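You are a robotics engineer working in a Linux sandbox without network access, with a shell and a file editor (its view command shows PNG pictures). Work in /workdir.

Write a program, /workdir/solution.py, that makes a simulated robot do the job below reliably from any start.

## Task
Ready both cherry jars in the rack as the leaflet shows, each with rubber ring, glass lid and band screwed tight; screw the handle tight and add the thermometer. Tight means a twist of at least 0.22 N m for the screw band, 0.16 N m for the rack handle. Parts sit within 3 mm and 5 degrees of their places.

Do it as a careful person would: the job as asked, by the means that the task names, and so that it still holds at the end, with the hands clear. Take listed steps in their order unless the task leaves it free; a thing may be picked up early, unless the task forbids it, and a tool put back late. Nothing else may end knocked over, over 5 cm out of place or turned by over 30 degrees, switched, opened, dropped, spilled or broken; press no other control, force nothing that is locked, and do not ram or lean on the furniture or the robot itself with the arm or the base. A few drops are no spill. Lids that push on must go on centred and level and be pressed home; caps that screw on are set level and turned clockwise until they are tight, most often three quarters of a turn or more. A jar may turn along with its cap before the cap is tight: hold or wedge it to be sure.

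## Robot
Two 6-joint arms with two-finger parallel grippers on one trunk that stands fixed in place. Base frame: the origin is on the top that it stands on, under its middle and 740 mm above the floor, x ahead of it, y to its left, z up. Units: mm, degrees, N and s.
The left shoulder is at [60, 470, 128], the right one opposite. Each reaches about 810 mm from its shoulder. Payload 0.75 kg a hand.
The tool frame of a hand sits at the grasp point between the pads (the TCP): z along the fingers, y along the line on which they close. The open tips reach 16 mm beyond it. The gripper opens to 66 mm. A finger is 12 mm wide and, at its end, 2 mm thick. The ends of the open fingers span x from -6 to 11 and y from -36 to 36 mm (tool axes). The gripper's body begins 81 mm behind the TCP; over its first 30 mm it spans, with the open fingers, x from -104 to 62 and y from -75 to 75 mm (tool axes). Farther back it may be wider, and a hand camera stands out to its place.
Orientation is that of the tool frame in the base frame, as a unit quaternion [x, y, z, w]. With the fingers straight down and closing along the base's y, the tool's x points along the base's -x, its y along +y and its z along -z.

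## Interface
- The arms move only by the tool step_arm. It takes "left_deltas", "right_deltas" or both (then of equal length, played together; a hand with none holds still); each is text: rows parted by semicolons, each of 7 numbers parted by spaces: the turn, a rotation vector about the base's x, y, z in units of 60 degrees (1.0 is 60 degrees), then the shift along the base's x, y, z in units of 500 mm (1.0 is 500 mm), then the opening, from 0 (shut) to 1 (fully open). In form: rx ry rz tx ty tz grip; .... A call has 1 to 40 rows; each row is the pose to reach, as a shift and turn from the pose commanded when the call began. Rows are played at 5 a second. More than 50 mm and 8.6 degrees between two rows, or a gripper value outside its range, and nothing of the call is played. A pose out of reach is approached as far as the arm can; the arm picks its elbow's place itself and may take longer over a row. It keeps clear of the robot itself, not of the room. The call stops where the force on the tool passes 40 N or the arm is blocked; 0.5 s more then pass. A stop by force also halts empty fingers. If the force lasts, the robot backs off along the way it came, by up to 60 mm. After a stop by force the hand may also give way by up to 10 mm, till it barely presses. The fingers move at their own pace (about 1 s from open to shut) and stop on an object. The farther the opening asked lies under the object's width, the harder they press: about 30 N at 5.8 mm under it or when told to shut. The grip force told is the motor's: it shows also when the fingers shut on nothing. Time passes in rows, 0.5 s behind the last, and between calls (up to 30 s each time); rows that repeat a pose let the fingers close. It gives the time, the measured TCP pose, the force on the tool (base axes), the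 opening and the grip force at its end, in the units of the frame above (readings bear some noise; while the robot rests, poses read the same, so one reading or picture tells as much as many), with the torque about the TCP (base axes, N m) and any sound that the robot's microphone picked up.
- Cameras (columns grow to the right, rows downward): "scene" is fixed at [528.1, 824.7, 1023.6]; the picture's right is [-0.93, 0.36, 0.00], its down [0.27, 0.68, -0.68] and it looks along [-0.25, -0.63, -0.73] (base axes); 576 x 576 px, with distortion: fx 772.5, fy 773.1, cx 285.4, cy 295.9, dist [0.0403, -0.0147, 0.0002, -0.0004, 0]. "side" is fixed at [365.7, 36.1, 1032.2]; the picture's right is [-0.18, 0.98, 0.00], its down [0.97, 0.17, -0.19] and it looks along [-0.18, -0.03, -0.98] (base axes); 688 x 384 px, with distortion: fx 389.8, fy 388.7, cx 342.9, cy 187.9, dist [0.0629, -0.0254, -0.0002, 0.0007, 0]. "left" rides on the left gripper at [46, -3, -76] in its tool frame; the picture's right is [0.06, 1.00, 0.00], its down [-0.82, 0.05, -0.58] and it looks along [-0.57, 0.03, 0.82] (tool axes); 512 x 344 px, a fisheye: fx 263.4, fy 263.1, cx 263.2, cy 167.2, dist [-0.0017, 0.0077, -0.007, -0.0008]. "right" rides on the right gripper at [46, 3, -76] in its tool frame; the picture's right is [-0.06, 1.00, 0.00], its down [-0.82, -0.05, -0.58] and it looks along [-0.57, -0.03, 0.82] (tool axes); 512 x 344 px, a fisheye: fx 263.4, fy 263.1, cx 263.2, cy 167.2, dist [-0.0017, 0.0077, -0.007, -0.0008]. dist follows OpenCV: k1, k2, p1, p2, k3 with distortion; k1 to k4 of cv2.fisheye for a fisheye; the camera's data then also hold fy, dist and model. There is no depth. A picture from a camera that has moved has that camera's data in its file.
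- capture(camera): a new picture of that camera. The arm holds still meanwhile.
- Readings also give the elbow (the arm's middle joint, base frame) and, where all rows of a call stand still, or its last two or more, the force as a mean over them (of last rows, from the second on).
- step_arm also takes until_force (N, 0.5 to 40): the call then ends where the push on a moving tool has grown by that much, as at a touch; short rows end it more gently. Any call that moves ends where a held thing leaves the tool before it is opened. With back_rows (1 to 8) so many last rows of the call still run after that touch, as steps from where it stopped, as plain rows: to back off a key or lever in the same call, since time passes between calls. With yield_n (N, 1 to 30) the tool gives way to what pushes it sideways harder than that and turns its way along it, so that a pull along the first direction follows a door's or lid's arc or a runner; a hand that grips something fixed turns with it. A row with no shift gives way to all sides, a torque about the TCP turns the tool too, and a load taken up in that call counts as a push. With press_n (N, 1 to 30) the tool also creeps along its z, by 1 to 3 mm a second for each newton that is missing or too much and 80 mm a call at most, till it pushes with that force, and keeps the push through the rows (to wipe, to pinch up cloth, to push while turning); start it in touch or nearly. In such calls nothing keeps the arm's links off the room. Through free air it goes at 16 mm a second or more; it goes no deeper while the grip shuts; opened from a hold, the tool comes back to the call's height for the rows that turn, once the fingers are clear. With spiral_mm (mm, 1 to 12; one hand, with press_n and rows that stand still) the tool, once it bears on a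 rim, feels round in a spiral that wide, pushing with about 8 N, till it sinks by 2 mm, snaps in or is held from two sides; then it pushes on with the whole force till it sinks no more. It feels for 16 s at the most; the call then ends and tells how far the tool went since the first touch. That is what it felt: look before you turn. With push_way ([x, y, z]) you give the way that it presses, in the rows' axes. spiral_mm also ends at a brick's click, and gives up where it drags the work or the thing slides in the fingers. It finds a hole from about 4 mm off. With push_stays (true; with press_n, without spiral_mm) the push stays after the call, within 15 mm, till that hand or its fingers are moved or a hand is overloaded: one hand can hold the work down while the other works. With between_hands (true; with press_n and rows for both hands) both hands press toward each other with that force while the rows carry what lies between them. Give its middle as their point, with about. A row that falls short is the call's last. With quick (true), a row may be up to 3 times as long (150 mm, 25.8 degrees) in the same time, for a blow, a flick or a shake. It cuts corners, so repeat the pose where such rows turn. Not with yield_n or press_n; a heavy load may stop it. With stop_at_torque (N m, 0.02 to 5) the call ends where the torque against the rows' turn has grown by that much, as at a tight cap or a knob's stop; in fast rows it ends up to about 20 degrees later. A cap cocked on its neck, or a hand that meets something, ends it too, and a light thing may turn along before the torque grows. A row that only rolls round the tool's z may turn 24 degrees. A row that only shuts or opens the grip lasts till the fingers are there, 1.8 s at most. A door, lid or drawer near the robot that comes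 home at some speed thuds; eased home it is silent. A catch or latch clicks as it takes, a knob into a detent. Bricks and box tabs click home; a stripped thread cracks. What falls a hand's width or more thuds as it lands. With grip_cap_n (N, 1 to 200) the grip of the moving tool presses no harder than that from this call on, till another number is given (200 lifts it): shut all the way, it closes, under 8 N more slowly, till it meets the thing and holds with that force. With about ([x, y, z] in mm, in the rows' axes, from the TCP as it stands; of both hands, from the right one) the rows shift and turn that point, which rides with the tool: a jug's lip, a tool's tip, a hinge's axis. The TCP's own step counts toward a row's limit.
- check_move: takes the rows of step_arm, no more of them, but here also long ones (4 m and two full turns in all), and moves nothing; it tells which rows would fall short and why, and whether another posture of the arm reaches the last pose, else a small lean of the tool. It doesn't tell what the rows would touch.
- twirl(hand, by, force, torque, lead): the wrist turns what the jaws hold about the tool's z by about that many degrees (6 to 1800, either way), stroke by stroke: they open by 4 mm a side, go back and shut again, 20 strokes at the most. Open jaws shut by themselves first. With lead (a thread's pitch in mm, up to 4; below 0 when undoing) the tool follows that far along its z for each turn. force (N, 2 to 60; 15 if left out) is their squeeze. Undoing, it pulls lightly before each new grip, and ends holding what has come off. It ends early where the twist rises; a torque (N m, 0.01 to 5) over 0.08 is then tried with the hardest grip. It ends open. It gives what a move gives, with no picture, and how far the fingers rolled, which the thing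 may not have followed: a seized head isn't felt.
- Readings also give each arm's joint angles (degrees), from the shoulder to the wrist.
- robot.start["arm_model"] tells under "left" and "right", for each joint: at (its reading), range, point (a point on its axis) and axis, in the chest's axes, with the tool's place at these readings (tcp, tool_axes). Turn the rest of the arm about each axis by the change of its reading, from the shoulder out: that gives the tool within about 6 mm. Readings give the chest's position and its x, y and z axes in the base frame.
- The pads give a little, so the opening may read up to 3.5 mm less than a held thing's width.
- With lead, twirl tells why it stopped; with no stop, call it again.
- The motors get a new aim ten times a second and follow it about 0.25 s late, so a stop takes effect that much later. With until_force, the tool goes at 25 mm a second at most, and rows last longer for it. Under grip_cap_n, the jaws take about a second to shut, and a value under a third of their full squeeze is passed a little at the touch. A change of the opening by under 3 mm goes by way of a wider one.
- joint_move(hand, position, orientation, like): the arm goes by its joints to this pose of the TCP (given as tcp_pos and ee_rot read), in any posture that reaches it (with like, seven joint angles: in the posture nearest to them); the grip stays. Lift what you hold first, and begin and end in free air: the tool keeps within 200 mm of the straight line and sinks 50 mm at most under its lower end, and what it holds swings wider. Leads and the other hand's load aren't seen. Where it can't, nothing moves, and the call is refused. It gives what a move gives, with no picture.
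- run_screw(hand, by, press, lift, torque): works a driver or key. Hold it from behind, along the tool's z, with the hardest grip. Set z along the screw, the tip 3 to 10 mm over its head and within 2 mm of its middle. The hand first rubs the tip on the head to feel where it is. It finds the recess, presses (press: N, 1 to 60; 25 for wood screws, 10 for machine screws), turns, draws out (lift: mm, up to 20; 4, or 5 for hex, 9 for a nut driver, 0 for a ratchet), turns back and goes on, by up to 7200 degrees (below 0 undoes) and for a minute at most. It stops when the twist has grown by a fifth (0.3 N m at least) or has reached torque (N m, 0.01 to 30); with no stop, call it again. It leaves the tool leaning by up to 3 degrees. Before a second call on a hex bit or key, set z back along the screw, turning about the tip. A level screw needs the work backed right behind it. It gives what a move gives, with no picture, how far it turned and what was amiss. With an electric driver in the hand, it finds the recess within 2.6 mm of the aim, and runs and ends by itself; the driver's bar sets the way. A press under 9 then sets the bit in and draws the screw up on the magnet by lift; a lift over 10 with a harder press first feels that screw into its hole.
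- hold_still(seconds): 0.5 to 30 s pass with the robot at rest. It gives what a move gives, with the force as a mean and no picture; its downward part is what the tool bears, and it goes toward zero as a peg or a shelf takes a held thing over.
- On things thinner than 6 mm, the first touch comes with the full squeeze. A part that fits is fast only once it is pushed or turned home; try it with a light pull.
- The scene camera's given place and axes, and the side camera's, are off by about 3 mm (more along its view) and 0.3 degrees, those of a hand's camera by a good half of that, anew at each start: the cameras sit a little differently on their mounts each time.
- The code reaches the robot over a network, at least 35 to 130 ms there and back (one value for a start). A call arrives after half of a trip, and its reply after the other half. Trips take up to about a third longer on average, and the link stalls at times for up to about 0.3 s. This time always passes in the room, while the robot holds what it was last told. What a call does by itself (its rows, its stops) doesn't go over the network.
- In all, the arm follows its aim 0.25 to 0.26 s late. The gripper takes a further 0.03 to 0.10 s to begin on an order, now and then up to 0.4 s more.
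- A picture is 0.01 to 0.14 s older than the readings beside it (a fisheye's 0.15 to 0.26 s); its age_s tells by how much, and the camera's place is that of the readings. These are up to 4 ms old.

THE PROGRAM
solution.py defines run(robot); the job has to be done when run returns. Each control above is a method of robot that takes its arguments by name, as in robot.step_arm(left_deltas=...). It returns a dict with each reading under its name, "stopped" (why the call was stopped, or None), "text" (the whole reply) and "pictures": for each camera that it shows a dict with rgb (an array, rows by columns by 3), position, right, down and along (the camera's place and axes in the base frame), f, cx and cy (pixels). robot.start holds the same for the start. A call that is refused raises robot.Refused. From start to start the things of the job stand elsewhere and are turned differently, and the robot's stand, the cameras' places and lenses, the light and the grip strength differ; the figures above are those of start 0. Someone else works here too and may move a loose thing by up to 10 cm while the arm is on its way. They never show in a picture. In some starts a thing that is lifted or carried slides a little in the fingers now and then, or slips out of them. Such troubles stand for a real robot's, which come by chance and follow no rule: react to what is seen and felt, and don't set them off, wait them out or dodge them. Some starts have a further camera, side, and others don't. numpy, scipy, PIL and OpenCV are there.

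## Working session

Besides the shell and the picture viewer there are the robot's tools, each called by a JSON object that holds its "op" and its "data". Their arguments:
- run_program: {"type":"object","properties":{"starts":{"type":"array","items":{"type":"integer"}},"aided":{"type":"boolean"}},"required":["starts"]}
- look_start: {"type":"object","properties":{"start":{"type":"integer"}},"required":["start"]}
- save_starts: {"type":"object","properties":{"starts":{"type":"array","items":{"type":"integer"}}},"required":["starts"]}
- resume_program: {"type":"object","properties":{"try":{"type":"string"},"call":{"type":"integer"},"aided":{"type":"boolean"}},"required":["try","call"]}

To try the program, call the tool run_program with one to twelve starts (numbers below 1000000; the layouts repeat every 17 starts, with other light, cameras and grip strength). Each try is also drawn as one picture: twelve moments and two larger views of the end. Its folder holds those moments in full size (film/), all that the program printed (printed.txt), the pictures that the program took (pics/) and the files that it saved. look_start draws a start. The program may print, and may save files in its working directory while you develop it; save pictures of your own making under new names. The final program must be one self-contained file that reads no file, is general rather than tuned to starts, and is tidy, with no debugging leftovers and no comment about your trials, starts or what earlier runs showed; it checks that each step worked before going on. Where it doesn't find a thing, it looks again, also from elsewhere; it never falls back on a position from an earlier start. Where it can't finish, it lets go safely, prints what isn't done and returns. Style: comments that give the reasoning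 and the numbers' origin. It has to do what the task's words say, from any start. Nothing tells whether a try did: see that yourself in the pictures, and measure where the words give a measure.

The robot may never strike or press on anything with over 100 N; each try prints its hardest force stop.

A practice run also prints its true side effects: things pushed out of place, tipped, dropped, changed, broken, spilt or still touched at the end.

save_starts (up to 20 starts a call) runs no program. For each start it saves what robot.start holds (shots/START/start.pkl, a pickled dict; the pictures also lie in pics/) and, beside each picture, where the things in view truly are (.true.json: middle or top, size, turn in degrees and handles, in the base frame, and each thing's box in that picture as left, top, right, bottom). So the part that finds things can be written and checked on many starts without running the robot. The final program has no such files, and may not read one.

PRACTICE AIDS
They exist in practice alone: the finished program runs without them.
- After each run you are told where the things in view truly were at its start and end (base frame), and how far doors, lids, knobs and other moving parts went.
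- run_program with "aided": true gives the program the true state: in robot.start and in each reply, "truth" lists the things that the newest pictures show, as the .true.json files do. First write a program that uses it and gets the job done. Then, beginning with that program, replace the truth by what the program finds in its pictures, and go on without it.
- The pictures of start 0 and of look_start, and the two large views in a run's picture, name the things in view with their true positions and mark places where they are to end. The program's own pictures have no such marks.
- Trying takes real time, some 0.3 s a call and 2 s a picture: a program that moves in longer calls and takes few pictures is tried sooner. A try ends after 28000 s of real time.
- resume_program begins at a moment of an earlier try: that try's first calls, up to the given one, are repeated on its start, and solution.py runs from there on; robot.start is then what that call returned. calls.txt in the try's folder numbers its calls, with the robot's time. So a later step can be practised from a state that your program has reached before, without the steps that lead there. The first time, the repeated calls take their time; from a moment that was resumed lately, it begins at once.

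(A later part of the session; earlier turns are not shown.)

```bash
cd /workdir && cat src/g_place.py src/dev_log.py src/z_devrun.py; cat dev/fake.py
```

```text
# ---------------------------------------------------------------- the workplace

# Where things may stand (x0, y0, x1, y1): between the arms' feet and within their reach.
TABLE = (-130, -460, 430, 460)
# Viewpoints over an arm's half of the table (x, distance from the middle): the first ones
# cover it, the further ones look into its corners and behind tall things.
VIEWPOINTS = [(270, 110), (280, 230), (170, 320), (60, 240), (170, 170)]
FURTHER_VIEWPOINTS = [(330, 330), (330, 170), (170, 60), (0, 200), (0, 300), (170, 240)]


class Place:
    """A place on the rack (in the rack's frame), and the parts fitted there so far."""

    def __init__(self, name, spot, mark=None):
        self.name, self.spot, self.parts, self.own_mark = name, np.array(spot, float), [], mark
        self.sunk = 0.0     # how far the top part has been screwed down

    @property
    def mark(self):
        """What shows the place best. An empty cup has only its holes."""
        if not self.parts:
            return self.own_mark
        return RINGED_JAR if self.parts[-1] in (RING, LID) else self.parts[-1]


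def plainly_shows(view, part):
    """Whether a part that stood there could not be overlooked in this view."""
    rim = part.top + 1.2 * part.kind.radius * ROUND
    return apart(view.p, part.top) < 0.7 * (view.p - part.top)[2] and view.shows(view.project(rim)).mean() > 0.8


def around(p, reach):
    return max(p[0] - reach, TABLE[0]), max(p[1] - reach, TABLE[1]), min(p[0] + reach, TABLE[2]), min(p[1] + reach, TABLE[3])


class Workplace:
    """What is known about the rack and the parts, and the looking that keeps it up to date."""

    def __init__(self, robot):
        self.arms = [Arm(robot, "left"), Arm(robot, "right")]
        self.fixtures, self.boards = [stand(self.arms)], []
        self.rack = None
        self.cups = [Place("first cup", (CUP_SPACING, 0, 0)), Place("second cup", (-CUP_SPACING, 0, 0))]
        self.stud, self.tube = Place("stud", (0, 0, 0), STUD), Place("tube", (0, -43.3, 0), TUBE)
        self.places = self.cups + [self.stud, self.tube]
        self.loose = []     # parts seen beside the rack; their support adds up over the views
        self.views, self.sightings, self.mounts = [], [], {}

    def seated(self, place, kind):
        """A part of this kind as it belongs at a place."""
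        return Part(kind, on_rack(self.rack, place.spot) + (kind.seat - place.sunk * (kind is place.mark)) * UP)

    def still_needed(self, kind):
        used = [place.parts.count(kind) for place in self.places] + [arm.load.kind is kind for arm in self.arms if arm.load]
        return kind.count - sum(used)

    def waiting(self, kind):
        """The best attested loose parts of a kind, as many as are still needed."""
        parts = sorted((part for part in self.loose if part.kind is kind), key=lambda part: -part.support)
        return parts[:self.still_needed(kind)]

    def missing(self):
        return [kind for kind in KINDS if len(self.waiting(kind)) < self.still_needed(kind)]

    def obstacles(self, but=None):
        """Points on everything that stands about, but for one loose part or place."""
        shells = list(self.fixtures)
        parts = [part for kind in KINDS for part in self.waiting(kind) if part is not but]
        if self.rack is not None:
            shells += [shell(on_rack(self.rack, cup.spot), 36, 28) for cup in self.cups if cup is not but]
            for place in self.places:
                if place is not but:
                    parts += [self.seated(place, kind) for kind in place.parts + [TUBE] * (place is self.tube)]
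        return np.vstack(shells + [shell(part.foot, part.kind.radius, part.kind.height, part.axis) for part in parts])

    def other(self, arm):
        return self.arms[arm is self.arms[0]]

    def move(self, arm, p, axes, least_height=0.0):
        """Bring a hand to a pose. The other one leaves the middle of the table, unless it holds a jar."""
        if not self.other(arm).holding:
            self.park(self.other(arm))
        self.steer(arm, p, axes, least_height)

    def steer(self, arm, p, axes, least_height):
        other = self.other(arm)
        travel(arm, p, axes, np.vstack([self.obstacles(), arm_shell(other, *other.pose(), other.opening)]), least_height)

    def park(self, arm):
        p = np.array([260, 450 * arm.sign, 260.0])
        if apart(arm.pose()[0], p) > 30:
            self.steer(arm, p, pointing(0), SAFE_HEIGHT)

    def in_rack(self, part):
        x, y, _ = abs((part.foot - at_height(self.rack, 0)) @ spin(UP * self.rack[2]))
        return x < 108 and y < 56

    def notice(self, view, kinds=KINDS):
        """Bring the list of loose parts up to date from a view."""
        area = around(view.p + 50 * flat(heading_of(view.tool)), 220)
        for kind in filter(self.still_needed, kinds):
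            # Many a dark corner looks like the handle's knob, but only the knob stands over wood.
            seen = [part for part in spot(view, kind, area) if not self.in_rack(part) and (not kind.stem or in_block(part, view))]
            for old in [part for part in self.loose if part.kind is kind]:
                new = min(seen, key=lambda part: apart(part.foot, old.foot), default=None)
                if new and apart(new.foot, old.foot) < 25:
                    seen.remove(new)
                    old.foot, old.support = new.foot, min(old.support + new.support, 2.5)
                elif plainly_shows(view, old):
                    old.support *= 0.25
            self.loose += seen
        self.loose = [part for part in self.loose if part.support > 0.2]

    def view_from(self, arm, p, axes, least_height):
        """A picture from this pose of an empty hand, or None if the arm has no room there."""
        if not arm.reaches(p, axes) or clearance(arm, [(p, axes)], FULL_OPEN, None, self.obstacles()) <= AMPLE:
            return None
        self.move(arm, p, axes, least_height)
        if arm.asked_opening < FULL_OPEN:
            arm.grip(FULL_OPEN)
        return arm.look()

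    def survey(self, arm, viewpoints, until=None):
        """Look down from high over each viewpoint, or only until a kind is no longer missing."""
        for x, out in viewpoints:
            axes = pointing(-arm.sign * 90 * DEG, -15 * DEG)
            p = np.array([x, out * arm.sign, 245.0])
            if until and until not in self.missing():
                return
            view = self.view_from(arm, p, axes, SAFE_HEIGHT)
            if view:
                self.notice(view)

    def overlook(self, arm, turn, lean, height, slant, least_height):
        """A view of the whole rack, or None if the arm does not get there. In degrees: turn from the
        arm's natural heading, lean, how far the rack lies off the plumb line; the camera's height."""
        target = np.array([170.0, 0, 0]) if self.rack is None else at_height(self.rack, 0)
        heading = bearing(target - arm.shoulder) + turn * DEG
        axes = pointing(heading, lean * DEG)
        eye = target + height * (UP - np.tan(slant * DEG) * flat(heading))
        return self.view_from(arm, eye - axes @ arm.mount, axes, least_height)

    def sight_rack(self, arm, plan, least_height):
        """Take calibration pictures of the rack's holes from the plan's viewpoints."""
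        for viewpoint in plan:
            view = self.overlook(arm, *viewpoint, least_height)
            if view is None:
                continue
            self.views.append(view)
            if arm not in self.mounts:
                self.mounts[arm] = fit_mount(arm, [view])
            match = match_holes(view, self.rack)
            dbg(arm.side, viewpoint, match and (match[0], len(match[1])))
            if match:
                self.rack = match[0] if self.rack is None else self.rack
                self.sightings.append((view, *match[1:]))
        self.mounts[arm] = fit_mount(arm, [view for view in self.views if view.arm is arm])
        self.refit()

    def refit(self):
        """Calibrate, leaving out sightings that the others contradict."""
        while self.sightings:
            self.rack, errors = calibrate(self.arms, self.mounts, self.sightings, self.rack)
            dbg('rack', self.rack[:2], self.rack[2] / DEG, np.array(errors))
            if max(errors) < 1.2:
                break
            del self.sightings[int(np.argmax(errors))]

    def find_tube(self):
        """Turn the rack's frame, and the holes' numbers with it, so that the tube is on its right."""
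        for view, _, _ in self.sightings:
            view.place()
        votes = [sum(has_colour(Part(TUBE, on_rack(self.rack, side * self.tube.spot)), view) for view, _, _ in self.sightings)
                 for side in (1, -1)]
        dbg('tube', votes)
        if votes[1] > votes[0]:
            self.rack = self.rack + [0, 0, np.pi]
            opposite = np.linalg.norm((HOLES[:, None] + HOLES)[..., :2], axis=2).argmin(1)
            self.sightings = [(view, opposite[numbers], pixels) for view, numbers, pixels in self.sightings]

    def get_bearings(self):
        """Calibrate both arms and find the parts: first from over everything, then from closer."""
        for arm in self.arms:
            self.park(arm)
        for arm in self.arms:
            self.sight_rack(arm, [(0, 5, 310, 30), (-70, 10, 295, 22), (-30, -5, 300, 18), (0, 20, 290, 38),
                                  (30, -5, 300, 18), (70, 10, 295, 22)], SAFE_HEIGHT)
            if self.rack is None:
                raise Trouble("the rack is not to be seen")
            self.survey(arm, VIEWPOINTS)
        self.find_tube()
        self.fixtures.append(leaflet(np.sign(-np.sin(self.rack[2]))))
        # The calibration's slanted pictures may show what the others missed.
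        for view in self.views:
            view.place()
            self.notice(view, self.missing())
        for kind, arm in product(KINDS, self.arms):
            self.survey(arm, FURTHER_VIEWPOINTS, kind)
        # The block that handle and thermometer stand in, and the board that the rings lie on.
        self.fixtures += [shell(at_height(part.foot, 0), 42, BLOCK_TOP) for part in self.waiting(HANDLE) + self.waiting(THERMOMETER)]
        self.boards = [shell(at_height(part.foot, 0), 48, 17) for part in self.waiting(RING)]
        for arm in self.arms[::-1]:
            self.sight_rack(arm, [(-60, 5, 240, 20), (-20, 15, 210, 30), (0, 0, 220, 15), (20, 15, 210, 30), (60, 5, 240, 20)], 0)
        for part in self.loose: dbg(part.kind.name, part.foot, part.support, off_truth(part))

    def locate(self, view, place, behind=None):
        """The foot of a place's axis as this view shows it, or None. `behind` a held part,
        only a look close to where the place should be can be trusted."""
        guess, mark = on_rack(self.rack, place.spot), place.mark
        if mark is None:
            match = holes_near(view, self.rack, 8)
            dbg('locate holes', match and (len(match[0]), match[2]))
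            return guess + match[2] if match else None
        if mark is STUD:
            # Little shows of the stud, so let the tube beside it tell where to look.
            tube = self.locate(view, self.tube, behind)
            if tube is None:
                return None
            guess += tube - on_rack(self.rack, self.tube.spot)
            part = measure(Part(STUD, guess), [view], shift=(1, 1, 0.05), windows=(3, 2, 2), behind=behind)
            dbg('locate stud', part.foot - guess, part.support)
            return part.foot if part.support > 0.4 else guess
        # The arm knows its height over the rack to half a millimetre.
        height = mark.seat - place.sunk
        part = measure(Part(mark, guess + height * UP), [view], shift=(4, 4, 1 if place.sunk else 0.4),
                       windows=(4, 2, 2) if behind else (9, 4, 2, 2), behind=behind)
        dbg('locate', mark.name, part.foot - guess - height * UP, part.support, off_truth(part))
        if part.support < 0.55 and not behind:
            part = next(iter(spot(view, mark, around(guess, 25), height)), part)
            dbg('   again', part.foot - guess - height * UP, part.support)
        return part.foot - height * UP if part.support >= 0.55 and (behind or has_colour(part, view)) else None

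    def adopt(self, place, found):
        """Take the rack to stand where a hand has just seen one of its places."""
        if found is not None:
            self.rack = self.rack + at_height(found - on_rack(self.rack, place.spot), 0)
        return found is not None

    def rack_in(self, view):
        """The rack as a view from above shows it, wherever it has been pushed, or None."""
        if not any(cup.parts for cup in self.cups):
            match = match_holes(view, self.rack)
            return match and match[0]
        seen = [(place.spot, part.foot) for place in self.cups + [self.tube] if place.mark
                for part in spot(view, place.mark, around(self.rack, 190), place.mark.seat - place.sunk)]
        dbg('rack_in', [(spot[:2], foot[:2]) for spot, foot in seen])
        # Any two marks at the right distance give the rack; the cups give it best.
        for (a, there_a), (b, there_b) in sorted(combinations(seen, 2), key=lambda pair: -apart(pair[0][0], pair[1][0])):
            turn = bearing(there_a - there_b) - bearing(a - b)
            if apart(a, b) > 0 and abs(apart(a, b) - apart(there_a, there_b)) < 4 and np.cos(turn - self.rack[2]) > 0.5:
                return np.r_[(there_a + there_b - spin(UP * turn) @ (a + b))[:2] / 2, turn]
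        return None

    def find_rack(self, arm):
        """Bring the rack's place and bearing up to date, if it may be as this arm sees them."""
        lookers = [looker for looker in (arm, self.other(arm)) if not looker.holding]
        for looker, (lean, slant), turn in product(lookers, ((-5, 15), (8, 24)), (35, -35, 80, -80)):
            view = self.overlook(looker, turn, lean, 320, slant, 0)
            rack = view and self.rack_in(view)
            if rack is not None:
                dbg('RACK', rack[:2], rack[2] / DEG, 'moved', rack[:2] - self.rack[:2], wrap(rack[2] - self.rack[2]) / DEG, show_truth()[:34])
                self.rack = rack
                return
        dbg('RACK not found')

    def sight(self, arm, place, opening, p, axes):
        """Look at a place from this pose, and from a higher one if need be."""
        arm.grip(opening)
        for higher in (0, 30):
            self.move(arm, *arm.raised(p, axes, higher))
            if self.adopt(place, self.locate(arm.look(), place)):
                return
        self.find_rack(arm)
        raise Trouble("the %s is not where it was" % place.name)

# ---------------------------------------------------------------- DEV ONLY
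import pickle, sys, os, time, traceback
np.set_printoptions(precision=2, suppress=True, linewidth=250)
DELIBERATE = 0
LOG = []
TRUTH = []
_F = open('dev.txt', 'w') if os.path.basename(os.getcwd()) != 'workdir' else sys.stdout
NAMES = {'jar': 'open jar of cherries', 'thermometer': 'bottling thermometer'}
def dbg(*a):
    print(len(LOG) - 1, *[round(float(x), 2) if isinstance(x, (float, np.floating)) else x for x in a], file=_F, flush=True)
def _truth(kind, p):
    T = [t for t in TRUTH if t['name'] == NAMES.get(kind.name, kind.name)]
    return min(T, key=lambda t: apart(t['centre'], p), default=None)
def truth_of(kind, p):
    t = _truth(kind, p)
    return t and (t['centre'], t['foot_top_z'], t['tilt'], t['yaw'])
def off_truth(part):
    t = _truth(part.kind, part.foot)
    return t and ('off', np.round(part.at(part.kind.height / 2) - t['centre'], 1), t['foot_top_z'], 'tilt', t['tilt'])
def show_truth():
    return ' | '.join('%s %s y%s t%s' % (t['name'][-6:], [int(v) for v in t['centre']], t['yaw'], t['tilt']) for t in TRUTH if abs(t['centre'][1]) < 190 and t['name'] not in ('leaflet', 'handle holder', 'ring board'))
class Logged:
    def __init__(s, r):
        s.r = r; s.start = r.start; s.Refused = r.Refused; LOG.append(('start', {}, r.start)); TRUTH[:] = r.start.get('truth') or []
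    def __getattr__(s, n):
        def f(**k):
            o = getattr(s.r, n)(**k); LOG.append((n, k, o))
            if o.get('truth'): TRUTH[:] = o['truth']
            if 'text' in o and 'chest axes' in o['text']:
                extra = [l for l in o['text'].split('\n') if not l.startswith(('t:', 'left_', 'right_', 'chest ', 'left joints', 'right joints'))]
                if extra or o['stopped']: dbg('TEXT', o['stopped'], extra)
            return o
        return f
STATE = {}
def dump():
    pickle.dump(LOG, open('log.pkl', 'wb'))
    job = STATE.get('job')
    if job: pickle.dump(({a.side: a.errors for a in job.arms}, job.rack), open('cal.pkl', 'wb'))
CHECK = {}
def checkpoint(job, name):
    dbg('#####', name, 't', next((o['t'] for n, k, o in LOG[::-1] if 't' in o), 0))
    CHECK[len(LOG) - 1] = pickle.dumps(dict(name=name, rack=job.rack, arms=[(a.errors, a.lead, a.asked_opening) for a in job.arms], fixtures=job.fixtures, boards=job.boards,
        loose=[(p.kind.name, p.foot, p.support) for p in job.loose], parts=[[k.name for k in p.parts] for p in job.places]))
    if _F is not sys.stdout: pickle.dump(CHECK, open('check.pkl', 'wb'))


def run(robot):
    robot = Logged(robot)
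    try:
        job = STATE['job'] = Job(robot)
        for name, step in job.steps():
            checkpoint(job, name)
            try:
                step()
            except Trouble as trouble:
                print('FAILED', name, trouble); dbg('FAILED', name, trouble)
                if name.startswith('finding'): break
        job.clear_hands()
        dbg('END', show_truth())
    except Exception:
        traceback.print_exc()
    finally:
        dump()
# dry run: ideal arm with play, perception replaced by the layout's truth; checks planning on all layouts
import sys,pickle,json,time,numpy as np
sys.path.insert(0,'/workdir'); sys.path.insert(0,'/workdir/dev')
import solution as S
from lay import layout
from scipy.spatial.transform import Rotation as Rot
class Fake:
    class Refused(Exception): pass
    def __init__(s,n):
        s.start=pickle.load(open(f'/workdir/shots/{n}/start.pkl','rb')); s.T=s.start['truth']=layout(n); s.st={k:v for k,v in s.start.items() if k not in('pictures','text')}; s.arm={h:S.Arm(s,h) for h in('left','right')}; s.n=0; s.rows=0; s.pics=0; s.width={'left':0,'right':0}; s.qmax=np.zeros(6)
    def step_arm(s,**k):
        s.n+=1
        for h,a in s.arm.items():
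            if h+'_deltas' not in k: continue
            p0,R0=a.pose(); pp,RR=p0,R0; rows=k[h+'_deltas'].split(';'); assert len(rows)<=40; s.rows+=len(rows)
            for r in rows:
                v=np.array(r.split(),float); p=p0+v[3:6]*500; R=S.spin(v[:3]*60*S.DEG)@R0
                assert np.linalg.norm(p-pp)<50 and np.linalg.norm(S.turn_of(R@RR.T))<8.6*S.DEG; pp,RR=p,R
                qc=a.joints_for(p,R,a.q); a.q=qc; c=qc+S.DRAG_PER_NM*a.weights(qc); pl=.9*a.play_at(qc); a.qr=np.clip(getattr(a,'qr',c),c-pl,c+pl)
                assert abs(qc[5])<175*S.DEG and abs(qc[3])<175*S.DEG and 8*S.DEG<qc[4]<126*S.DEG and qc[2]>2*S.DEG and -104*S.DEG<qc[1]<70*S.DEG,qc/S.DEG
            a.qr=a.qr+.1*(c-a.qr)
            pr,Rr=a.pose(a.qr); q=np.insert(a.qr,2,0)/S.DEG
            s.st.update({h+'_tcp_pos':pr,h+'_ee_rot':Rot.from_matrix(Rr).as_quat(),h+'_joint angles':q,h+'_opening':max(v[6]*66,s.width[h] if v[6]==0 else 0)})
            s.st[h+'_wrist_torque']=[0,0,.4 if s.n%23==0 else 0]
        s.st['t']=s.rows/5+s.n*.65
        return dict(s.st)
    def capture(s,camera): s.pics+=1; return dict(pictures=s.start['pictures'],stopped=None)
GRASP,HOLD,PICK=S.Job.grasp,S.Job.hold_jar,S.Job.pick
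def dry(n,verbose):
    f=Fake(n); rk=[t for t in f.T if t['name']=='boiler rack'][0]; rack=np.array([*rk['centre'][:2],rk['yaw']*S.DEG])
    S.dump=lambda:None
    S.dbg=lambda *a: print(*[round(float(x),1) if isinstance(x,float) else x for x in a][:(3 if a[0]=='TROUBLE' else 99)]) if a[0] in verbose else None
    S.show_truth=lambda:''
    S.fit_mount=lambda *a:np.zeros(3); S.match_holes=lambda *a:(rack,[0],None); S.calibrate=lambda a,m,s,r:(rack,[0]); S.has_colour=lambda *a:True; S.in_block=lambda *a:True
    S.holes_near=lambda *a:([0],0,np.zeros(3)); S.plainly_shows=lambda *a:False
    S.measure=lambda g,*a,**k: S.Part(g.kind,g.foot,g.axis,1.)
    S.Arm.twist=lambda a,n=1: .4 if n>1 or np.random.rand()<.05 else 0
    gone=[]
    S.spot=lambda view,kind,area,rest=None: [] if rest is not None else [S.Part(kind,[*t['centre'][:2],kind.rest],support=1.) for t in f.T if t['name']==S.NAMES.get(kind.name,kind.name) and all(S.apart(t['centre'],g)>5 for g in gone)]
    def grasp(self,arm,part,*a): gone.append(part.foot); f.width[arm.side]=part.kind.width; return GRASP(self,arm,part,*a)
    def hold(self,arm,*a): f.width[arm.side]=58; return HOLD(self,arm,*a)
    S.Job.grasp=grasp; S.Job.hold_jar=hold
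    if hasattr(S,'jar_offset'): S.jar_offset=lambda *a:np.zeros(3)
    S.Job.rack_in=lambda s,v:rack
    S.across_ribs=lambda v,r:next((t['yaw'] for t in f.T if t['name']=='ring board'),-80)*S.DEG
    t0=time.time(); S.run(f); print('start',n,'calls',f.n,'rows',f.rows,'pics',f.pics,'t %.0f'%f.st['t'],'%.0fs'%(time.time()-t0),flush=True)
if __name__=='__main__':
    for n in sys.argv[2:]: dry(int(n),sys.argv[1].split(','))
```

```bash
cd /workdir && cat src/e_parts.py src/f_plan.py
```

```text
# ---------------------------------------------------------------- parts

# A cylindrical wall of a part, between two heights over its foot. Going outward across its
# outline, the colour channel falls (sign 1) or rises (-1) by at least `step` a pixel.
Wall = namedtuple("Wall", "radius low high bore channel sign step")
# face, tint: on this circle (radius, height) the colour's (R, G, B, 1) times tint is positive.
# rest: height of the foot where the part waits. pinch: the point of the pads (tool frame) that
# takes the part at the height `waist`, where it is `width` wide; squeeze: with so many newtons.
# seat: height of the foot in the rack. entry: how far over that it first meets what it goes
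# onto or into; home: how far over it it has surely gone in; drop: where it is let go.
# hole: radius that one sees through. stem: further walls that show how a long part hangs.
Kind = namedtuple("Kind", "name count radius height walls face tint rest pinch waist width squeeze seat entry home drop hole stem",
                  defaults=[0] * 10 + [[]])

REDDISH = (1, -1.7, 0, 0)
WOODEN = (1, 0, -1.35, 0)
ANY_COLOUR = (0, 0, 0, 1)
BLOCK_TOP = 40.0    # handle and thermometer wait in two holes of a wooden block
# The glass is too faint to measure, but the juice shows sharply through the neck's bore.
JAR = Kind("jar", 2, 29, 106, [Wall(14.9, 91.5, 106, True, "bright", -1, 12)], (4, 98), REDDISH,
           rest=0, pinch=(3.5, 0, 8), waist=91, width=46.6, squeeze=200, seat=8, entry=20, home=7, drop=0.5)
# The fingertips meet the jar's collar when the ring is 3 mm over it.
RING = Kind("rubber ring", 2, 23.8, 3, [Wall(23.85, 0, 3, False, "orange", 1, 6), Wall(19.05, 0, 3, True, "orange", -1, 6)],
            (21, 2), REDDISH, rest=16.5, pinch=(4, 0, 12.5), waist=1.5, width=47, squeeze=20,
            seat=104.5, entry=10, home=9.5, drop=3.5, hole=19)
LID = Kind("glass lid", 2, 23.5, 12.5, [Wall(23.5, 11, 11, False, "green", 1, 1.5)], (15, 12), (-1.05, 1, 0, 0),
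           rest=0, pinch=(4, 0, 12), waist=7, width=46.8, squeeze=20, seat=108, entry=7, home=5, drop=1, hole=24)
# The band's sides mirror the table, so only its flat top is used. What has to be screwed is
# pinched next to the wrist's axis, so that the heavy joints can rest while it turns.
BAND = Kind("screw band", 2, 26.7, 28.3, [Wall(26.5, 27.2, 27.2, False, "yellow", 1, 6), Wall(17.7, 28.3, 28.3, True, "yellow", -1, 6)],
            (21.5, 28), (0, 0.8, -1, 0), rest=0, pinch=(0.5, 0, 7), waist=22, width=53.4, squeeze=200,
            seat=100.5, entry=20, home=7, drop=0.5, hole=17.7)
# The handle is sent lower than its seat: unless it has missed the stud, that stops it.
HANDLE = Kind("rack handle", 1, 15.5, 163, [Wall(15.45, 141, 161, False, "bright", -1, 8)], (8, 160), (-1, -1, -1, 270),
              rest=6, pinch=(0.5, 0, 4), waist=151, width=31, squeeze=200, seat=17, entry=7, home=4, drop=-4.5,
              stem=[Wall(7.7, 0, 30, False, "bright", -1, 3), Wall(4.1, 30, 120, False, "bright", -1, 4)])
# The thermometer is taken deep in the fingers: a low hand reaches farther.
THERMOMETER = Kind("thermometer", 1, 7.7, 152, [Wall(7.7, 132, 151, False, "red", 1, 8)], (3, 150), REDDISH,
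                   rest=6, pinch=(3, 0, -10), waist=142, width=13, squeeze=20, seat=8, entry=36, home=20, drop=1.5,
                   stem=[Wall(6, 0, 47, False, "bright", -1, 4), Wall(6.1, 47, 120, False, "bright", 1, 4)])
KINDS = JAR, RING, LID, BAND, HANDLE, THERMOMETER

# Marks on the rack: the dark mouth of the tube, the shaded side of the washer under the stud,
# and a jar with its ring on. Both of that jar's walls show through the lid as well.
TUBE = Kind("tube", 1, 9, 43.5, [Wall(6.75, 43.5, 43.5, True, "bright", -1, 10)], (3, 43.5), (-1, -1, -1, 200))
STUD = Kind("stud", 1, 9.2, 24, [Wall(9.2, 8, 11, False, "bright", -1, 4)], (3, 24), ANY_COLOUR)
RINGED_JAR = JAR._replace(walls=[JAR.walls[0]._replace(step=6), Wall(23.7, 96.5, 99, False, "orange", 1, 2)], tint=ANY_COLOUR)

ROUND = np.array([flat(angle) for angle in np.arange(48) * 7.5 * DEG])


class Part:
    """A part's place: its foot and axis, and how much of its outline the pictures bore out."""

    def __init__(self, kind, foot, axis=UP, support=0.0):
        self.kind, self.foot, self.axis, self.support = kind, np.array(foot, float), axis, support

    def at(self, height):
        return self.foot + height * self.axis

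    @property
    def top(self):
        return self.at(self.kind.height)

    @property
    def tilt(self):
        return angle_between(self.axis, UP)

    def into(self, p, axes):
        """The same part in the frame of a tool with this pose."""
        return Part(self.kind, (self.foot - p) @ axes, self.axis @ axes, self.support)

    def out_of(self, p, axes):
        return Part(self.kind, p + axes @ self.foot, axes @ self.axis, self.support)

    def hides(self, eye, points):
        """Which of these points the part hides from the eye, or nearly."""
        turn = swing(UP, self.axis)
        eye, rays = (eye - self.foot) @ turn, (points - eye) @ turn
        cuts = eye + rays * (np.linspace(0, self.kind.height, 12)[:, None, None] - eye[2]) / rays[:, 2:]
        radii = np.hypot(cuts[..., 0], cuts[..., 1])
        return (radii.min(0) < self.kind.radius + 1.5) & (radii.max(0) > self.kind.hole - 1.5)


def outline(part, view, walls):
    """For each wall, points and tangents (part's frame) of the lines that bound it in this view."""
    eye = (view.p - part.foot) @ swing(UP, part.axis)
    distance = np.hypot(*eye[:2])
    for wall in walls:
        points = []
        for height, other in {(wall.high, wall.low), (wall.low, wall.high)}:
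            rim = ROUND * wall.radius + height * UP
            if height == other:
                points.append(rim)
            elif wall.bore:   # the line of sight has to pass through the other rim as well
                beyond = eye + (rim - eye) * (other - eye[2]) / (height - eye[2])
                passes = np.hypot(beyond[:, 0], beyond[:, 1]) < wall.radius - 0.07 * abs(other - height)
                # Seen too much aslant, the lower rim drowns in reflections.
                points.append(rim[passes & ((other - height) * distance < 10.5 * (eye[2] - height))])
            elif height < other or wall not in part.kind.stem:
                # The lower rim where the wall faces the eye, else the upper one.
                points.append(rim[(((eye - rim) * ROUND).sum(1) > 0) == (height < other)])
        points = np.vstack(points)
        tangents = np.cross(points, UP) / wall.radius
        if wall in part.kind.stem and distance > 2 * wall.radius:
            for side in (1, -1):
                flank = wall.radius * flat(bearing(eye) + side * np.arccos(wall.radius / distance))
                points = np.vstack([points, flank + np.linspace(wall.low, wall.high, 14)[1:-1, None] * UP])
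                tangents = np.vstack([tangents, np.tile(-side * UP, (12, 1))])
        yield wall, points, tangents


def measure(guess, views, shift=(4, 4, 1.5), tilt=0.01 * DEG, walls=None, windows=(9, 4, 2, 2), behind=None):
    """Fit a part's outline to the edges in these views. `shift` (mm, at its top) and `tilt`
    tell how far the guess may be off; `windows` how many pixels to search, round by round.
    Edges `behind` a held part are left out."""
    kind = guess.kind
    spread = np.r_[shift, tilt, tilt]

    def moved(x):
        axis = spin(np.r_[x[3:], 0]) @ guess.axis
        return Part(kind, guess.top + x[:3] - kind.height * axis, axis)

    def placed(part, points):
        return part.foot + points @ swing(UP, part.axis).T

    x = np.zeros(5)
    for window in windows:
        part, seen, expected = moved(x), [], 0
        for view in views:
            found = []
            for wall, points, tangents in outline(part, view, walls or kind.walls):
                world = placed(part, points)
                pixels, normals = view.across(world, placed(part, tangents) - part.foot)
                keep = view.shows(pixels) & ~(behind.hides(view.p, world) if behind else np.False_)
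                offset, slope = view.edges(wall.channel, pixels, normals, window, wall.sign)
                expected += keep.sum()
                keep &= slope > wall.step
                found.append((points[keep], (pixels + offset[:, None] * normals)[keep], normals[keep]))
            seen.append((view, *(np.vstack(column) for column in zip(*found))))

        def misses(y):
            there = moved(y)
            return np.hstack([((view.project(placed(there, points)) - pixels) * normals).sum(1)
                              for view, points, pixels, normals in seen])

        # Neighbouring edge points share their errors, hence the generous half pixel.
        x = solve_robustly(lambda y: misses(y) / (0.25 * window), x, np.zeros(5), spread, 2)[0]
    part = moved(x)
    # An outline that is mostly hidden proves little: ask for a third of a full circle.
    part.support = (abs(misses(x)) < 1).sum() / max(expected, 16 * len(views))
    return part


def tinted(view, points, tint):
    """The share of these points that have a tint; none, if too few of them are in view."""
    pixels = view.project(points)
    u, v = np.round(pixels[view.shows(pixels)]).astype(int).T
    return np.mean(view.rgb[v, u] @ tint[:3] + tint[3] > 0) if len(u) > 8 else 0.0


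def has_colour(part, view):
    radius, height = part.kind.face
    return tinted(view, part.at(height) + radius * ROUND @ swing(UP, part.axis).T, part.kind.tint) > 0.5


def in_block(part, view):
    """Whether a long part stands in the wooden block, of which it hides a good deal itself."""
    return tinted(view, at_height(part.foot, BLOCK_TOP) + 22 * ROUND, WOODEN) > 0.35


def spot(view, kind, area, rest=None):
    """The parts of this kind that the view shows in `area`, the clearest first."""
    # A ring that has been dropped may lie beside its board.
    rests = [rest] if rest is not None else [kind.rest] + [0] * (kind is RING)
    found = sorted((measure(guess, [view], windows=(4, 2, 2)) for rest in rests for guess in scan(view, kind, rest, area)
                    if has_colour(guess, view)), key=lambda part: -part.support)
    return [part for k, part in enumerate(found)
            if part.support > 0.6 and all(apart(part.foot, better.foot) > 20 for better in found[:k])]


def across_ribs(view, ring):
    """Bearing at right angles to the two ribs that show through a waiting ring."""
    x, y = np.meshgrid(*[np.arange(-15.0, 15.5, 0.5)] * 2)
    gy, gx = np.gradient(view.sample("bright", view.project(ring.foot + np.dstack([x, y, np.full(x.shape, -1.0)]))))
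    return np.angle((((gx + 1j * gy) ** 2)[np.hypot(x, y) < 14]).sum()) / 2


def scan(view, kind, rest, area):
    """Places in `area` (x0, y0, x1, y1) where the view shows something like the outline of a
    part whose foot is at height `rest`: a Hough transform on the planes of its rims."""
    pitch = 1.5
    grid = np.stack(np.meshgrid(np.arange(area[0], area[2], pitch), np.arange(area[1], area[3], pitch)), -1)
    score = np.zeros(grid.shape[:2], np.float32)
    for wall in kind.walls:
        reach = int(wall.radius / pitch) + 4
        dx, dy = np.meshgrid(*[np.arange(-reach, reach + 1) * pitch] * 2)
        distance = np.hypot(dx, dy) + 1e-6
        circle = np.exp(-((distance - wall.radius) / 2) ** 2)
        for height in {wall.low, wall.high}:
            pixels = view.project(np.dstack([grid, np.full(grid.shape[:2], rest + height)]))
            plan = cv2.remap(view.channel(wall.channel), np.float32(pixels), None, cv2.INTER_LINEAR)
            gy, gx = np.gradient(plan)
            weight = -wall.sign * view.shows(pixels) / (np.hypot(gx, gy) + wall.step)
            for gradient, way in ((gx, dx), (gy, dy)):
                score += cv2.filter2D(np.float32(gradient * weight), -1, np.float32(circle * way / distance / circle.sum()),
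                                      borderType=cv2.BORDER_CONSTANT) / len(kind.walls)
    peaks = np.argwhere((score > 0.2) & (score == cv2.dilate(score, np.ones((15, 15), np.uint8))))
    peaks = sorted(peaks, key=lambda peak: -score[tuple(peak)])[:12]
    return [Part(kind, at_height(grid[tuple(peak)], rest)) for peak in peaks]


# ---------------------------------------------------------------- room to move

SAFE_HEIGHT = 215.0   # an empty hand's TCP at this height clears the tallest part by 30 mm
AMPLE = 16.0          # more clearance than this is no better
# The gripper's body (tool frame; least and greatest x, y, z): the fingers' rail, and across
# it the camera and the paddle opposite. The task gives their spans.
BODY = np.array([[[-40, -75, -129], [40, 75, -81]], [[0, -25, -155], [62, 25, -70]], [[-104, -40, -135], [0, 40, -81]]])
WRIST_RADIUS = 45.0
FOREARM_RADIUS = 32.0


def shell(foot, radius, height, axis=UP):
    """Points on the wall and the top of a cylinder, as an obstacle."""
    ring = radius * ROUND[::3] @ swing(UP, axis).T
    wall = [foot + h * axis + ring for h in np.linspace(0, height, int(height / 20) + 2)[1:]]
    return np.vstack(wall + [foot + height * axis + share * ring[::2] for share in (0.2, 0.6)])


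def stand(arms):
    """The robot's own stand: the leaning post in the middle, and each arm's foot and motor box."""
    origin = np.zeros(3)
    shells = [shell(origin, 45, 55), shell(origin, 28, 95), shell(85 * UP, 20, 420, unit(np.array([-0.33, 0, 1])))]
    for arm in arms:
        foot = at_height(arm.shoulder, 0)
        shells += [shell(foot, 100, 20), shell(foot, 62, 150), shell(foot - [110, 0, 0], 55, 80)]
    return np.vstack(shells)


def leaflet(side):
    """The room to leave for the leaflet, a card 265 mm tall that leans back by 36 degrees. It
    stands beyond the parts, on the side (1: ahead, -1: behind) that the rack's tube is not on."""
    return np.array([[152 + side * (200 + 0.73 * z), y, z] for y in range(-330, 331, 30) for z in range(0, 276, 25)])


def arm_shell(arm, p, axes, opening):
    """Points on a hand and its forearm, as an obstacle to the other arm."""
    points = [shell(-130 * UP, WRIST_RADIUS, 120, -UP)]
    for low, high in BODY:
        grid = np.stack(np.meshgrid(*[np.linspace(a, b, int((b - a) / 20) + 2) for a, b in zip(low, high)]), -1).reshape(-1, 3)
        points.append(grid[((grid == low) | (grid == high)).any(1)])
    for back in np.arange(0, 100, 15):
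        half = 8.5 + min(0.2 * back, 9)
        points.append([[2.5 + x, side * (opening / 2 + y), TIP - back]
                       for x in (-half, half) for y in (0, 3 + 0.45 * back) for side in (1, -1)])
    wrist, forearm = arm.forearm(p, axes)
    return np.vstack([p + np.vstack(points) @ axes.T, shell(wrist, FOREARM_RADIUS, STRETCHED / 2, -forearm)])


def clearance(arm, poses, opening, load, cloud):
    """Least gap between the obstacle points and the forearm, hand and load, over these poses."""
    wrist, forearm = (np.array(column)[:, None] for column in zip(*(arm.forearm(*pose) for pose in poses)))
    behind = np.clip(((wrist - cloud) * forearm).sum(2, keepdims=True), 0, STRETCHED / 2)
    gap = np.linalg.norm(wrist - behind * forearm - cloud, axis=2).min() - FOREARM_RADIUS
    p, axes = (np.array(column) for column in zip(*poses))
    v = ((cloud - p[:, None]) @ axes).reshape(-1, 3)
    v = v[(np.hypot(v[:, 0], v[:, 1]) < 150) & (v[:, 2] > -290)]
    x, y, z = v.T
    back, beside = TIP - z, abs(y) - opening / 2
    # Each solid is given by its distances beyond its faces.
    solids = [(abs(x - 2.5) - 8.5 - np.minimum(0.2 * back, 9), -beside, 0.9 * (beside - 3 - 0.45 * back), -back, back - 100),
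              (np.hypot(x, y) - WRIST_RADIUS, abs(z + 190) - 60)]
    solids += [np.maximum(low - v, v - high).T for low, high in BODY]
    if load:
        along = (v - load.foot) @ load.axis
        across = np.linalg.norm(np.cross(v - load.foot, load.axis), axis=1)
        solids.append((across - load.kind.radius, -along, along - load.kind.height))
    return min(np.max(faces, axis=0).min(initial=gap) for faces in solids)


def best_stance(arm, point, way, lean, opening, cloud, headings=None, least_gap=2.0):
    """The tool axes that leave the most room for work at `point`, or None. `way(axes)` gives
    the poses that the work takes; the camera looks from the last one."""
    outward = bearing(point - arm.shoulder)
    best, best_merit = None, -np.inf
    for heading in outward + np.arange(-150, 151, 10) * DEG if headings is None else headings:
        axes = pointing(heading, lean)
        poses = way(axes)
        if all(arm.reaches(*pose) for pose in poses):
            gap = clearance(arm, poses, opening, None, cloud)
            sight = np.linspace(poses[-1][0] + poses[-1][1] @ arm.mount, point, 30)[:-2]
            # Near its natural heading the arm is best calibrated and quickest.
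            merit = min(gap, np.linalg.norm(sight[:, None] - cloud, axis=2).min() - 3, AMPLE) - 1.5 * abs(wrap(heading - outward))
            if gap > least_gap and merit > best_merit:
                best, best_merit = axes, merit
    return best


def crossing(arm, corners, axes0, axes1, height, pace):
    """Poses for each leg of a way over these corners, no lower than `height` where the arm
    gets that high. The wrist rolls evenly, and never through its stop."""
    first, last = (np.array([arm.roll_for(p, axes), lean_of(axes), np.arcsin(axes[2, 1])])
                   for p, axes in ((corners[0], axes0), (corners[-1], axes1)))
    lengths = np.array([apart(a, b) + 1e-3 for a, b in zip(corners, corners[1:])])
    marks = np.r_[0, np.cumsum(lengths)] / lengths.sum()
    legs = []
    for a, b, begin, end in zip(corners, corners[1:], marks, marks[1:]):
        turn = (end - begin) * abs(last - first).sum()
        legs.append([])
        for t in np.r_[0, eased(max(np.linalg.norm(b - a) / pace, turn / (8 * DEG)))]:
            p, share = a + t * (b - a), begin + t * (end - begin)
            roll, lean, bank = first + share * (last - first)
            axes = pointing(bearing(p - arm.shoulder) + roll, lean, bank)
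            z = max(height, np.interp(share, (0, 1), (corners[0][2], corners[-1][2])))
            legs[-1].append((at_height(p, min(z, arm.ceiling(p, axes, SPARE))), axes))
    return legs


def route(arm, p, axes, cloud, pace, least_height):
    """The shortest way to a pose that leaves ample room: up, across (round one corner if need
    be) and down. Gives the poses of the legs across."""
    here, axes0 = arm.pose()
    middle = (here + p) / 2
    detours = [[]] + [[at_height(centre + radius * way, middle[2])] for way in ROUND[::6]
                      for centre, radius in ((p, 90), (here, 90), (middle, 60), (middle, 150))]
    options = [(sum(map(apart, [here] + via, via + [p])) + 80 * len(via) + sum(max(height - end[2], 0) for end in (here, p)), via, height)
               for via in detours for height in np.arange(max(least_height, min(here[2], p[2])), 400, 20)]
    # No way can have more room than its ends have. A hand that is hemmed in may still rise.
    risen = at_height(here, np.clip(arm.ceiling(here, axes0, SPARE), here[2], here[2] + 20))
    ends = [clearance(arm, [end], arm.opening, arm.load, cloud) for end in ((risen, axes0), (p, axes))]
    enough = min(AMPLE, min(ends) - 1)
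    best, best_gap = None, min(3.0, enough - 1)
    for _, via, height in sorted(options, key=lambda option: option[0]):
        legs = crossing(arm, [here] + via + [p], axes0, axes, height, pace)
        poses = sum(legs, [])
        # The hand may start a little beyond what is planned as its reach.
        if not all(arm.reaches(*pose, SPARE) for pose in poses if apart(pose[0], here) > 25):
            continue
        plumb = [(at_height(end, z), end_axes) for end, end_axes, top in ((here, axes0, poses[0][0]), (p, axes, poses[-1][0]))
                 for z in np.arange(end[2] + 20, top[2], 30)]
        gap = clearance(arm, poses + plumb, arm.opening, arm.load, cloud)
        if gap > best_gap:
            best, best_gap = legs, gap + 1
            if gap >= enough:
                break
    if best is None:
        raise Trouble("the %s arm finds no free way" % arm.side)
    return best


def travel(arm, p, axes, cloud, least_height=0.0):
    # An open jar is carried slowly, so that the juice does not slop.
    pace = 16.0 if arm.load and arm.load.kind is JAR else 28.0
    here, axes0 = arm.pose()
    if apart(here, p) < 12 and np.linalg.norm(turn_of(axes @ axes0.T)) < 15 * DEG:
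        return arm.go(p, axes, 6.0)
    legs = route(arm, p, axes, cloud, pace, least_height)
    if legs[0][0][0][2] > here[2] + 3:
        arm.go(*legs[0][0], 0.6 * pace)
    for leg in legs:
        arm.follow(leg[1:])
    if abs(legs[-1][-1][0][2] - p[2]) > 1:
        arm.go(p, axes, 0.6 * pace)
```

```bash
cd /workdir && cat src/c_view.py src/d_calib.py
```

```text
# ---------------------------------------------------------------- pictures

# Colour mixes (R, G, B) in which a part stands out from the grey table and the wood.
CHANNELS = {"green": (-1, 1, 0), "orange": (1, -1.3, 0), "yellow": (0.5, 0.5, -1),
            "red": (1, -0.6, -0.4), "bright": (0.33, 0.34, 0.33)}


class View:
    """A picture of a hand camera, with the arm's state when it was taken."""

    def __init__(self, picture, arm):
        self.arm, self.q = arm, arm.q.copy()
        self.opening = arm.opening
        self.focal = np.array([picture["f"], picture["fy"]])
        self.centre = np.array([picture["cx"], picture["cy"]])
        self.dist = np.array(picture["dist"])[:4]
        self.shape = picture["rgb"].shape[:2]
        self.channels = {}
        self.place()
        # The table is grey: scaling by it takes out the light's colour and strength.
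        rgb = picture["rgb"].astype(np.float32)
        top = rgb.max(2)
        grey = self.clear & (top > 60) & (top - rgb.min(2) < 0.2 * top)
        self.rgb = rgb * (150 / np.median(rgb[grey], axis=0) if grey.sum() > 500 else 1)

    def place(self):
        """Set the camera's pose from the arm's calibration, and mask the fingers."""
        self.p, self.axes = self.arm.camera(self.q)
        self.tcp, self.tool = self.arm.pose(self.q)
        hidden = np.zeros(self.shape, np.uint8)
        # A finger's outline (tool frame; y from its pad outward), back to the picture's edge.
        outline = np.array([[19, 90, -24], [18, 20, -24], [9, 2, 15], [9, 0, 15], [-1, 0, 15],
                            [-14, 0, -60], [-14, 0, -110], [-14, 90, -110]], float)
        outline = np.vstack([np.linspace(a, b, 6) for a, b in zip(outline, outline[1:])])
        for side in (-1, 1):
            points = (outline + [0, self.opening / 2, 0]) * [1, side, 1]
            cv2.fillPoly(hidden, [np.int32(np.round(self.project(self.tcp + points @ self.tool.T)))], 1)
        self.clear = cv2.dilate(hidden, np.ones((7, 7), np.uint8)) == 0

    def stretch(self, angle):
        """The fisheye's image radius per unit of angle from its axis."""
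        k, square = self.dist, angle * angle
        return 1 + square * (k[0] + square * (k[1] + square * (k[2] + square * k[3])))

    def project(self, points, pose=None):
        p, axes = pose or (self.p, self.axes)
        v = (points - p) @ axes
        radius = np.hypot(v[..., 0], v[..., 1]) + 1e-9
        angle = np.minimum(np.arctan2(radius, v[..., 2]), 1.5)
        return v[..., :2] * (angle * self.stretch(angle) / radius)[..., None] * self.focal + self.centre

    def on_plane(self, pixels, z):
        """Where the rays of these pixels meet the level plane at height z."""
        xy = (pixels - self.centre) / self.focal
        radius = np.linalg.norm(xy, axis=-1) + 1e-9
        angle = radius
        for _ in range(5):
            angle = radius / self.stretch(angle)
        rays = np.concatenate([xy * (np.sin(angle) / radius)[..., None], np.cos(angle)[..., None]], -1) @ self.axes.T
        return self.p + rays * ((z - self.p[2]) / np.minimum(rays[..., 2], -1e-3))[..., None]

    def channel(self, name):
        if name not in self.channels:
            self.channels[name] = cv2.GaussianBlur(np.float32(self.rgb @ CHANNELS[name]), (0, 0), 0.8)
        return self.channels[name]

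    def sample(self, name, pixels):
        return map_coordinates(self.channel(name), [pixels[..., 1], pixels[..., 0]], order=1, mode="nearest")

    def shows(self, pixels, fingers=False):
        """Which of these pixels lie in the picture, and beside the fingers unless those are meant."""
        height, width = self.shape
        u, v = np.round(pixels[..., 0]).astype(int), np.round(pixels[..., 1]).astype(int)
        inside = (u > 2) & (u < width - 3) & (v > 2) & (v < height - 3)
        return inside if fingers else inside & self.clear[np.clip(v, 0, height - 1), np.clip(u, 0, width - 1)]

    def edges(self, name, pixels, normals, window, sign):
        """Steepest fall (sign 1), rise (-1) or either (0) of a channel within `window` pixels
        along each normal: its offset, and its slope per pixel (0 where there is none)."""
        steps = np.arange(-window - 0.5, window + 0.75, 0.5)
        profile = self.sample(name, pixels[:, None] + steps[:, None] * normals[:, None])
        slope = profile[:, :-2] - profile[:, 2:]
        slope = slope * sign if sign else abs(slope)
        k = np.clip(slope.argmax(1), 1, slope.shape[1] - 2)
        before, peak, after = (slope[np.arange(len(k)), k + i] for i in (-1, 0, 1))
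        offset = steps[k + 1] + 0.25 * (before - after) / np.minimum(before - 2 * peak + after, -1e-6)
        real = (peak >= before) & (peak >= after)
        return np.where(real, offset, 0), np.where(real, peak, 0)

    def across(self, points, tangents):
        """Pixels of points on a line, and the line's normals in the picture."""
        pixels = self.project(points)
        along = unit(self.project(points + 0.1 * tangents) - pixels)
        return pixels, np.stack([along[:, 1], -along[:, 0]], 1)

    def dark_spots(self):
        """Middles of the small, round, dark spots."""
        grey = self.channel("bright")
        around = cv2.morphologyEx(grey, cv2.MORPH_CLOSE, cv2.getStructuringElement(cv2.MORPH_ELLIPSE, (19, 19)))
        darkness = 1 - (grey + 4) / (around + 4)
        _, labels, stats, middles = cv2.connectedComponentsWithStats(np.uint8(darkness > 0.33))
        spots = []
        for label, (x, y, w, h, area) in enumerate(stats):
            corners = np.array([[x, y], [x + w, y + h], [x + w, y], [x, y + h]])
            if 4 <= area <= 260 and area > 0.58 * w * h and max(w, h) <= 2.3 * min(w, h) and self.shows(corners).all():
                box = np.s_[y - 2:y + h + 2, x - 2:x + w + 2]
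                weight = np.clip(darkness[box] - 0.15, 0, None) * cv2.dilate(np.uint8(labels[box] == label), None)
                weight = np.minimum(weight, 0.8 * weight.max())
                spots.append([(weight * grid).sum() / weight.sum() for grid in np.mgrid[box][::-1]])
        return np.array(spots).reshape(-1, 2)


def solve_robustly(residuals, x, prior, spread, rounds=3):
    """Gauss-Newton with a Gaussian prior. Residuals come in standard deviations; large ones
    count little (Cauchy weights). Gives the solution and its covariance."""
    for _ in range(rounds):
        r = residuals(x)
        jacobian = np.stack([(residuals(x + step) - r) / 1e-4 for step in np.diag(spread * 1e-4)], 1)
        weight = 1 / (1 + (r / 2) ** 2)
        normal = jacobian.T @ (jacobian * weight[:, None]) + np.eye(len(x))
        x = x - spread * np.linalg.solve(normal, jacobian.T @ (weight * r) + (x - prior) / spread)
    return x, np.linalg.inv(normal) * np.outer(spread, spread)


# ---------------------------------------------------------------- rack and calibration

# The rack's own frame: x along it, the origin under the stud.
RACK_FLOOR = 8.0
CUP_SPACING = 66.0
# Seven drain holes in each cup: one in the middle and six on a circle.
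HOLES = np.array([[side * CUP_SPACING, 0, RACK_FLOOR] + radius * flat(k * 60 * DEG)
                  for side in (1, -1) for k, radius in enumerate([0] + [18.15] * 6)])


def on_rack(rack, points):
    """Points of the rack's frame in the base frame; rack is (x, y, bearing)."""
    return np.asarray(points, float) @ spin(UP * rack[2]).T + at_height(rack, 0)


def holes_near(view, rack, reach):
    """Match the view's dark spots to holes that lie within `reach` mm of where `rack` puts them:
    (holes' numbers, their pixels, their common offset), or None."""
    pixels = view.dark_spots()
    offsets = (view.on_plane(pixels, RACK_FLOOR)[:, None] - on_rack(rack, HOLES))[..., :2] @ [1, 1j]
    best = max(offsets[abs(offsets) < reach], key=lambda offset: np.exp(-abs(offsets - offset) ** 2 / 4).sum(), default=None)
    if best is None:
        return None
    spots, numbers = np.nonzero(abs(offsets - best) < 2.5)
    mean = offsets[spots, numbers].mean()
    return (numbers, pixels[spots], np.array([mean.real, mean.imag, 0])) if len(spots) >= 5 else None


def match_holes(view, known=None):
    """Find the rack by its holes, wherever it stands: (rack, holes' numbers, their pixels).
    Both ends look alike: the rack is taken to point the same way as the `known` one."""
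    pixels = view.dark_spots()
    spots = view.on_plane(pixels, RACK_FLOOR)[:, :2] @ [1, 1j]
    model = HOLES[:, :2] @ [1, 1j]
    best, found = 7.5, None   # more than one cup's worth of holes
    # Try each pair of spots as the cups' middles; an uncalibrated camera misjudges size by 15 %.
    for i, j in zip(*np.nonzero(np.triu(abs(abs(spots[:, None] - spots) / (2 * CUP_SPACING) - 1) < 0.15))):
        scale = (spots[i] - spots[j]) / (2 * CUP_SPACING)
        if known is not None and np.cos(np.angle(scale) - known[2]) < 0:
            scale = -scale
        middle = (spots[i] + spots[j]) / 2
        gaps = abs((middle + scale * model)[:, None] - spots)
        score = np.exp(-(gaps.min(1) / 3.5) ** 2).sum()
        if score > best:
            numbers = np.nonzero(gaps.min(1) < 4)[0]
            best = score
            found = np.array([middle.real, middle.imag, np.angle(scale)]), numbers, pixels[gaps.argmin(1)[numbers]]
    return found


def finger_lines():
    """Points and tangents (tool frame) on three edges of each fully open finger."""
    half = FULL_OPEN / 2
    lines = [((-2, half, 10), (-8.6, half, -28), 16), ((6.5, half, 15), (1.5, half, 15), 5),
             ((9.7, half + 3.8, 11), (15.4, half + 16.7, -17.8), 16)]
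    points = [np.linspace(a, b, n) * [1, side, 1] for a, b, n in lines for side in (1, -1)]
    return np.vstack(points), np.vstack([np.tile(unit(p[-1] - p[0]), (len(p), 1)) for p in points])


def fit_mount(arm, views):
    """How the camera is shifted on its mount, from the outline of the open fingers."""
    points, tangents = finger_lines()
    for window in (12, 6, 3, 2):
        seen = []
        for view in views:
            view.place()
            world = view.tcp + points @ view.tool.T
            pixels, normals = view.across(world, tangents @ view.tool.T)
            offset, slope = view.edges("bright", pixels, normals, window, 0)
            keep = slope > 12
            seen.append((view, world[keep], (pixels + offset[:, None] * normals)[keep], normals[keep]))
        now = arm.errors[9:12].copy()

        def residuals(shift):
            return np.hstack([((view.project(world - view.tool @ (shift - now)) - pixels) * normals).sum(1)
                              for view, world, pixels, normals in seen]) / (0.2 * window)

        arm.errors[9:12] = solve_robustly(residuals, now, np.zeros(3), ERROR_SPREAD[9:12])[0]
    return arm.errors[9:12].copy()


def calibrate(arms, mounts, sightings, rack):
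    """Fit the arms' errors and the rack's place to all sightings of its holes.
    Gives the rack and the mean pixel error of each sighting."""
    prior = np.r_[np.hstack([np.r_[np.zeros(9), mounts.get(arm, np.zeros(3)), np.zeros(3)] for arm in arms]), rack]
    spread = np.r_[np.tile(np.r_[ERROR_SPREAD[:9], [0.4] * 3, ERROR_SPREAD[12:]], len(arms)), 50, 50, 0.3]
    known = {}

    def misses(x):
        holes = on_rack(x[-3:], HOLES)
        result = []
        for view, numbers, pixels in sightings:
            errors = x[15 * arms.index(view.arm):][:15]
            key = (id(view), errors.tobytes())
            if key not in known:
                known[key] = view.arm.camera(view.q, errors)
            result.append(view.project(holes[numbers], known[key]) - pixels)
        return result

    x = np.r_[np.hstack([arm.errors for arm in arms]), rack]
    for noise in (10, 2, 0.4):
        x = solve_robustly(lambda y: np.vstack(misses(y)).ravel() / noise, x, prior, spread, 2)[0]
    for k, arm in enumerate(arms):
        arm.errors = x[15 * k:15 * k + 15]
    return x[-3:], [np.linalg.norm(m, axis=1).mean() for m in misses(x)]
```

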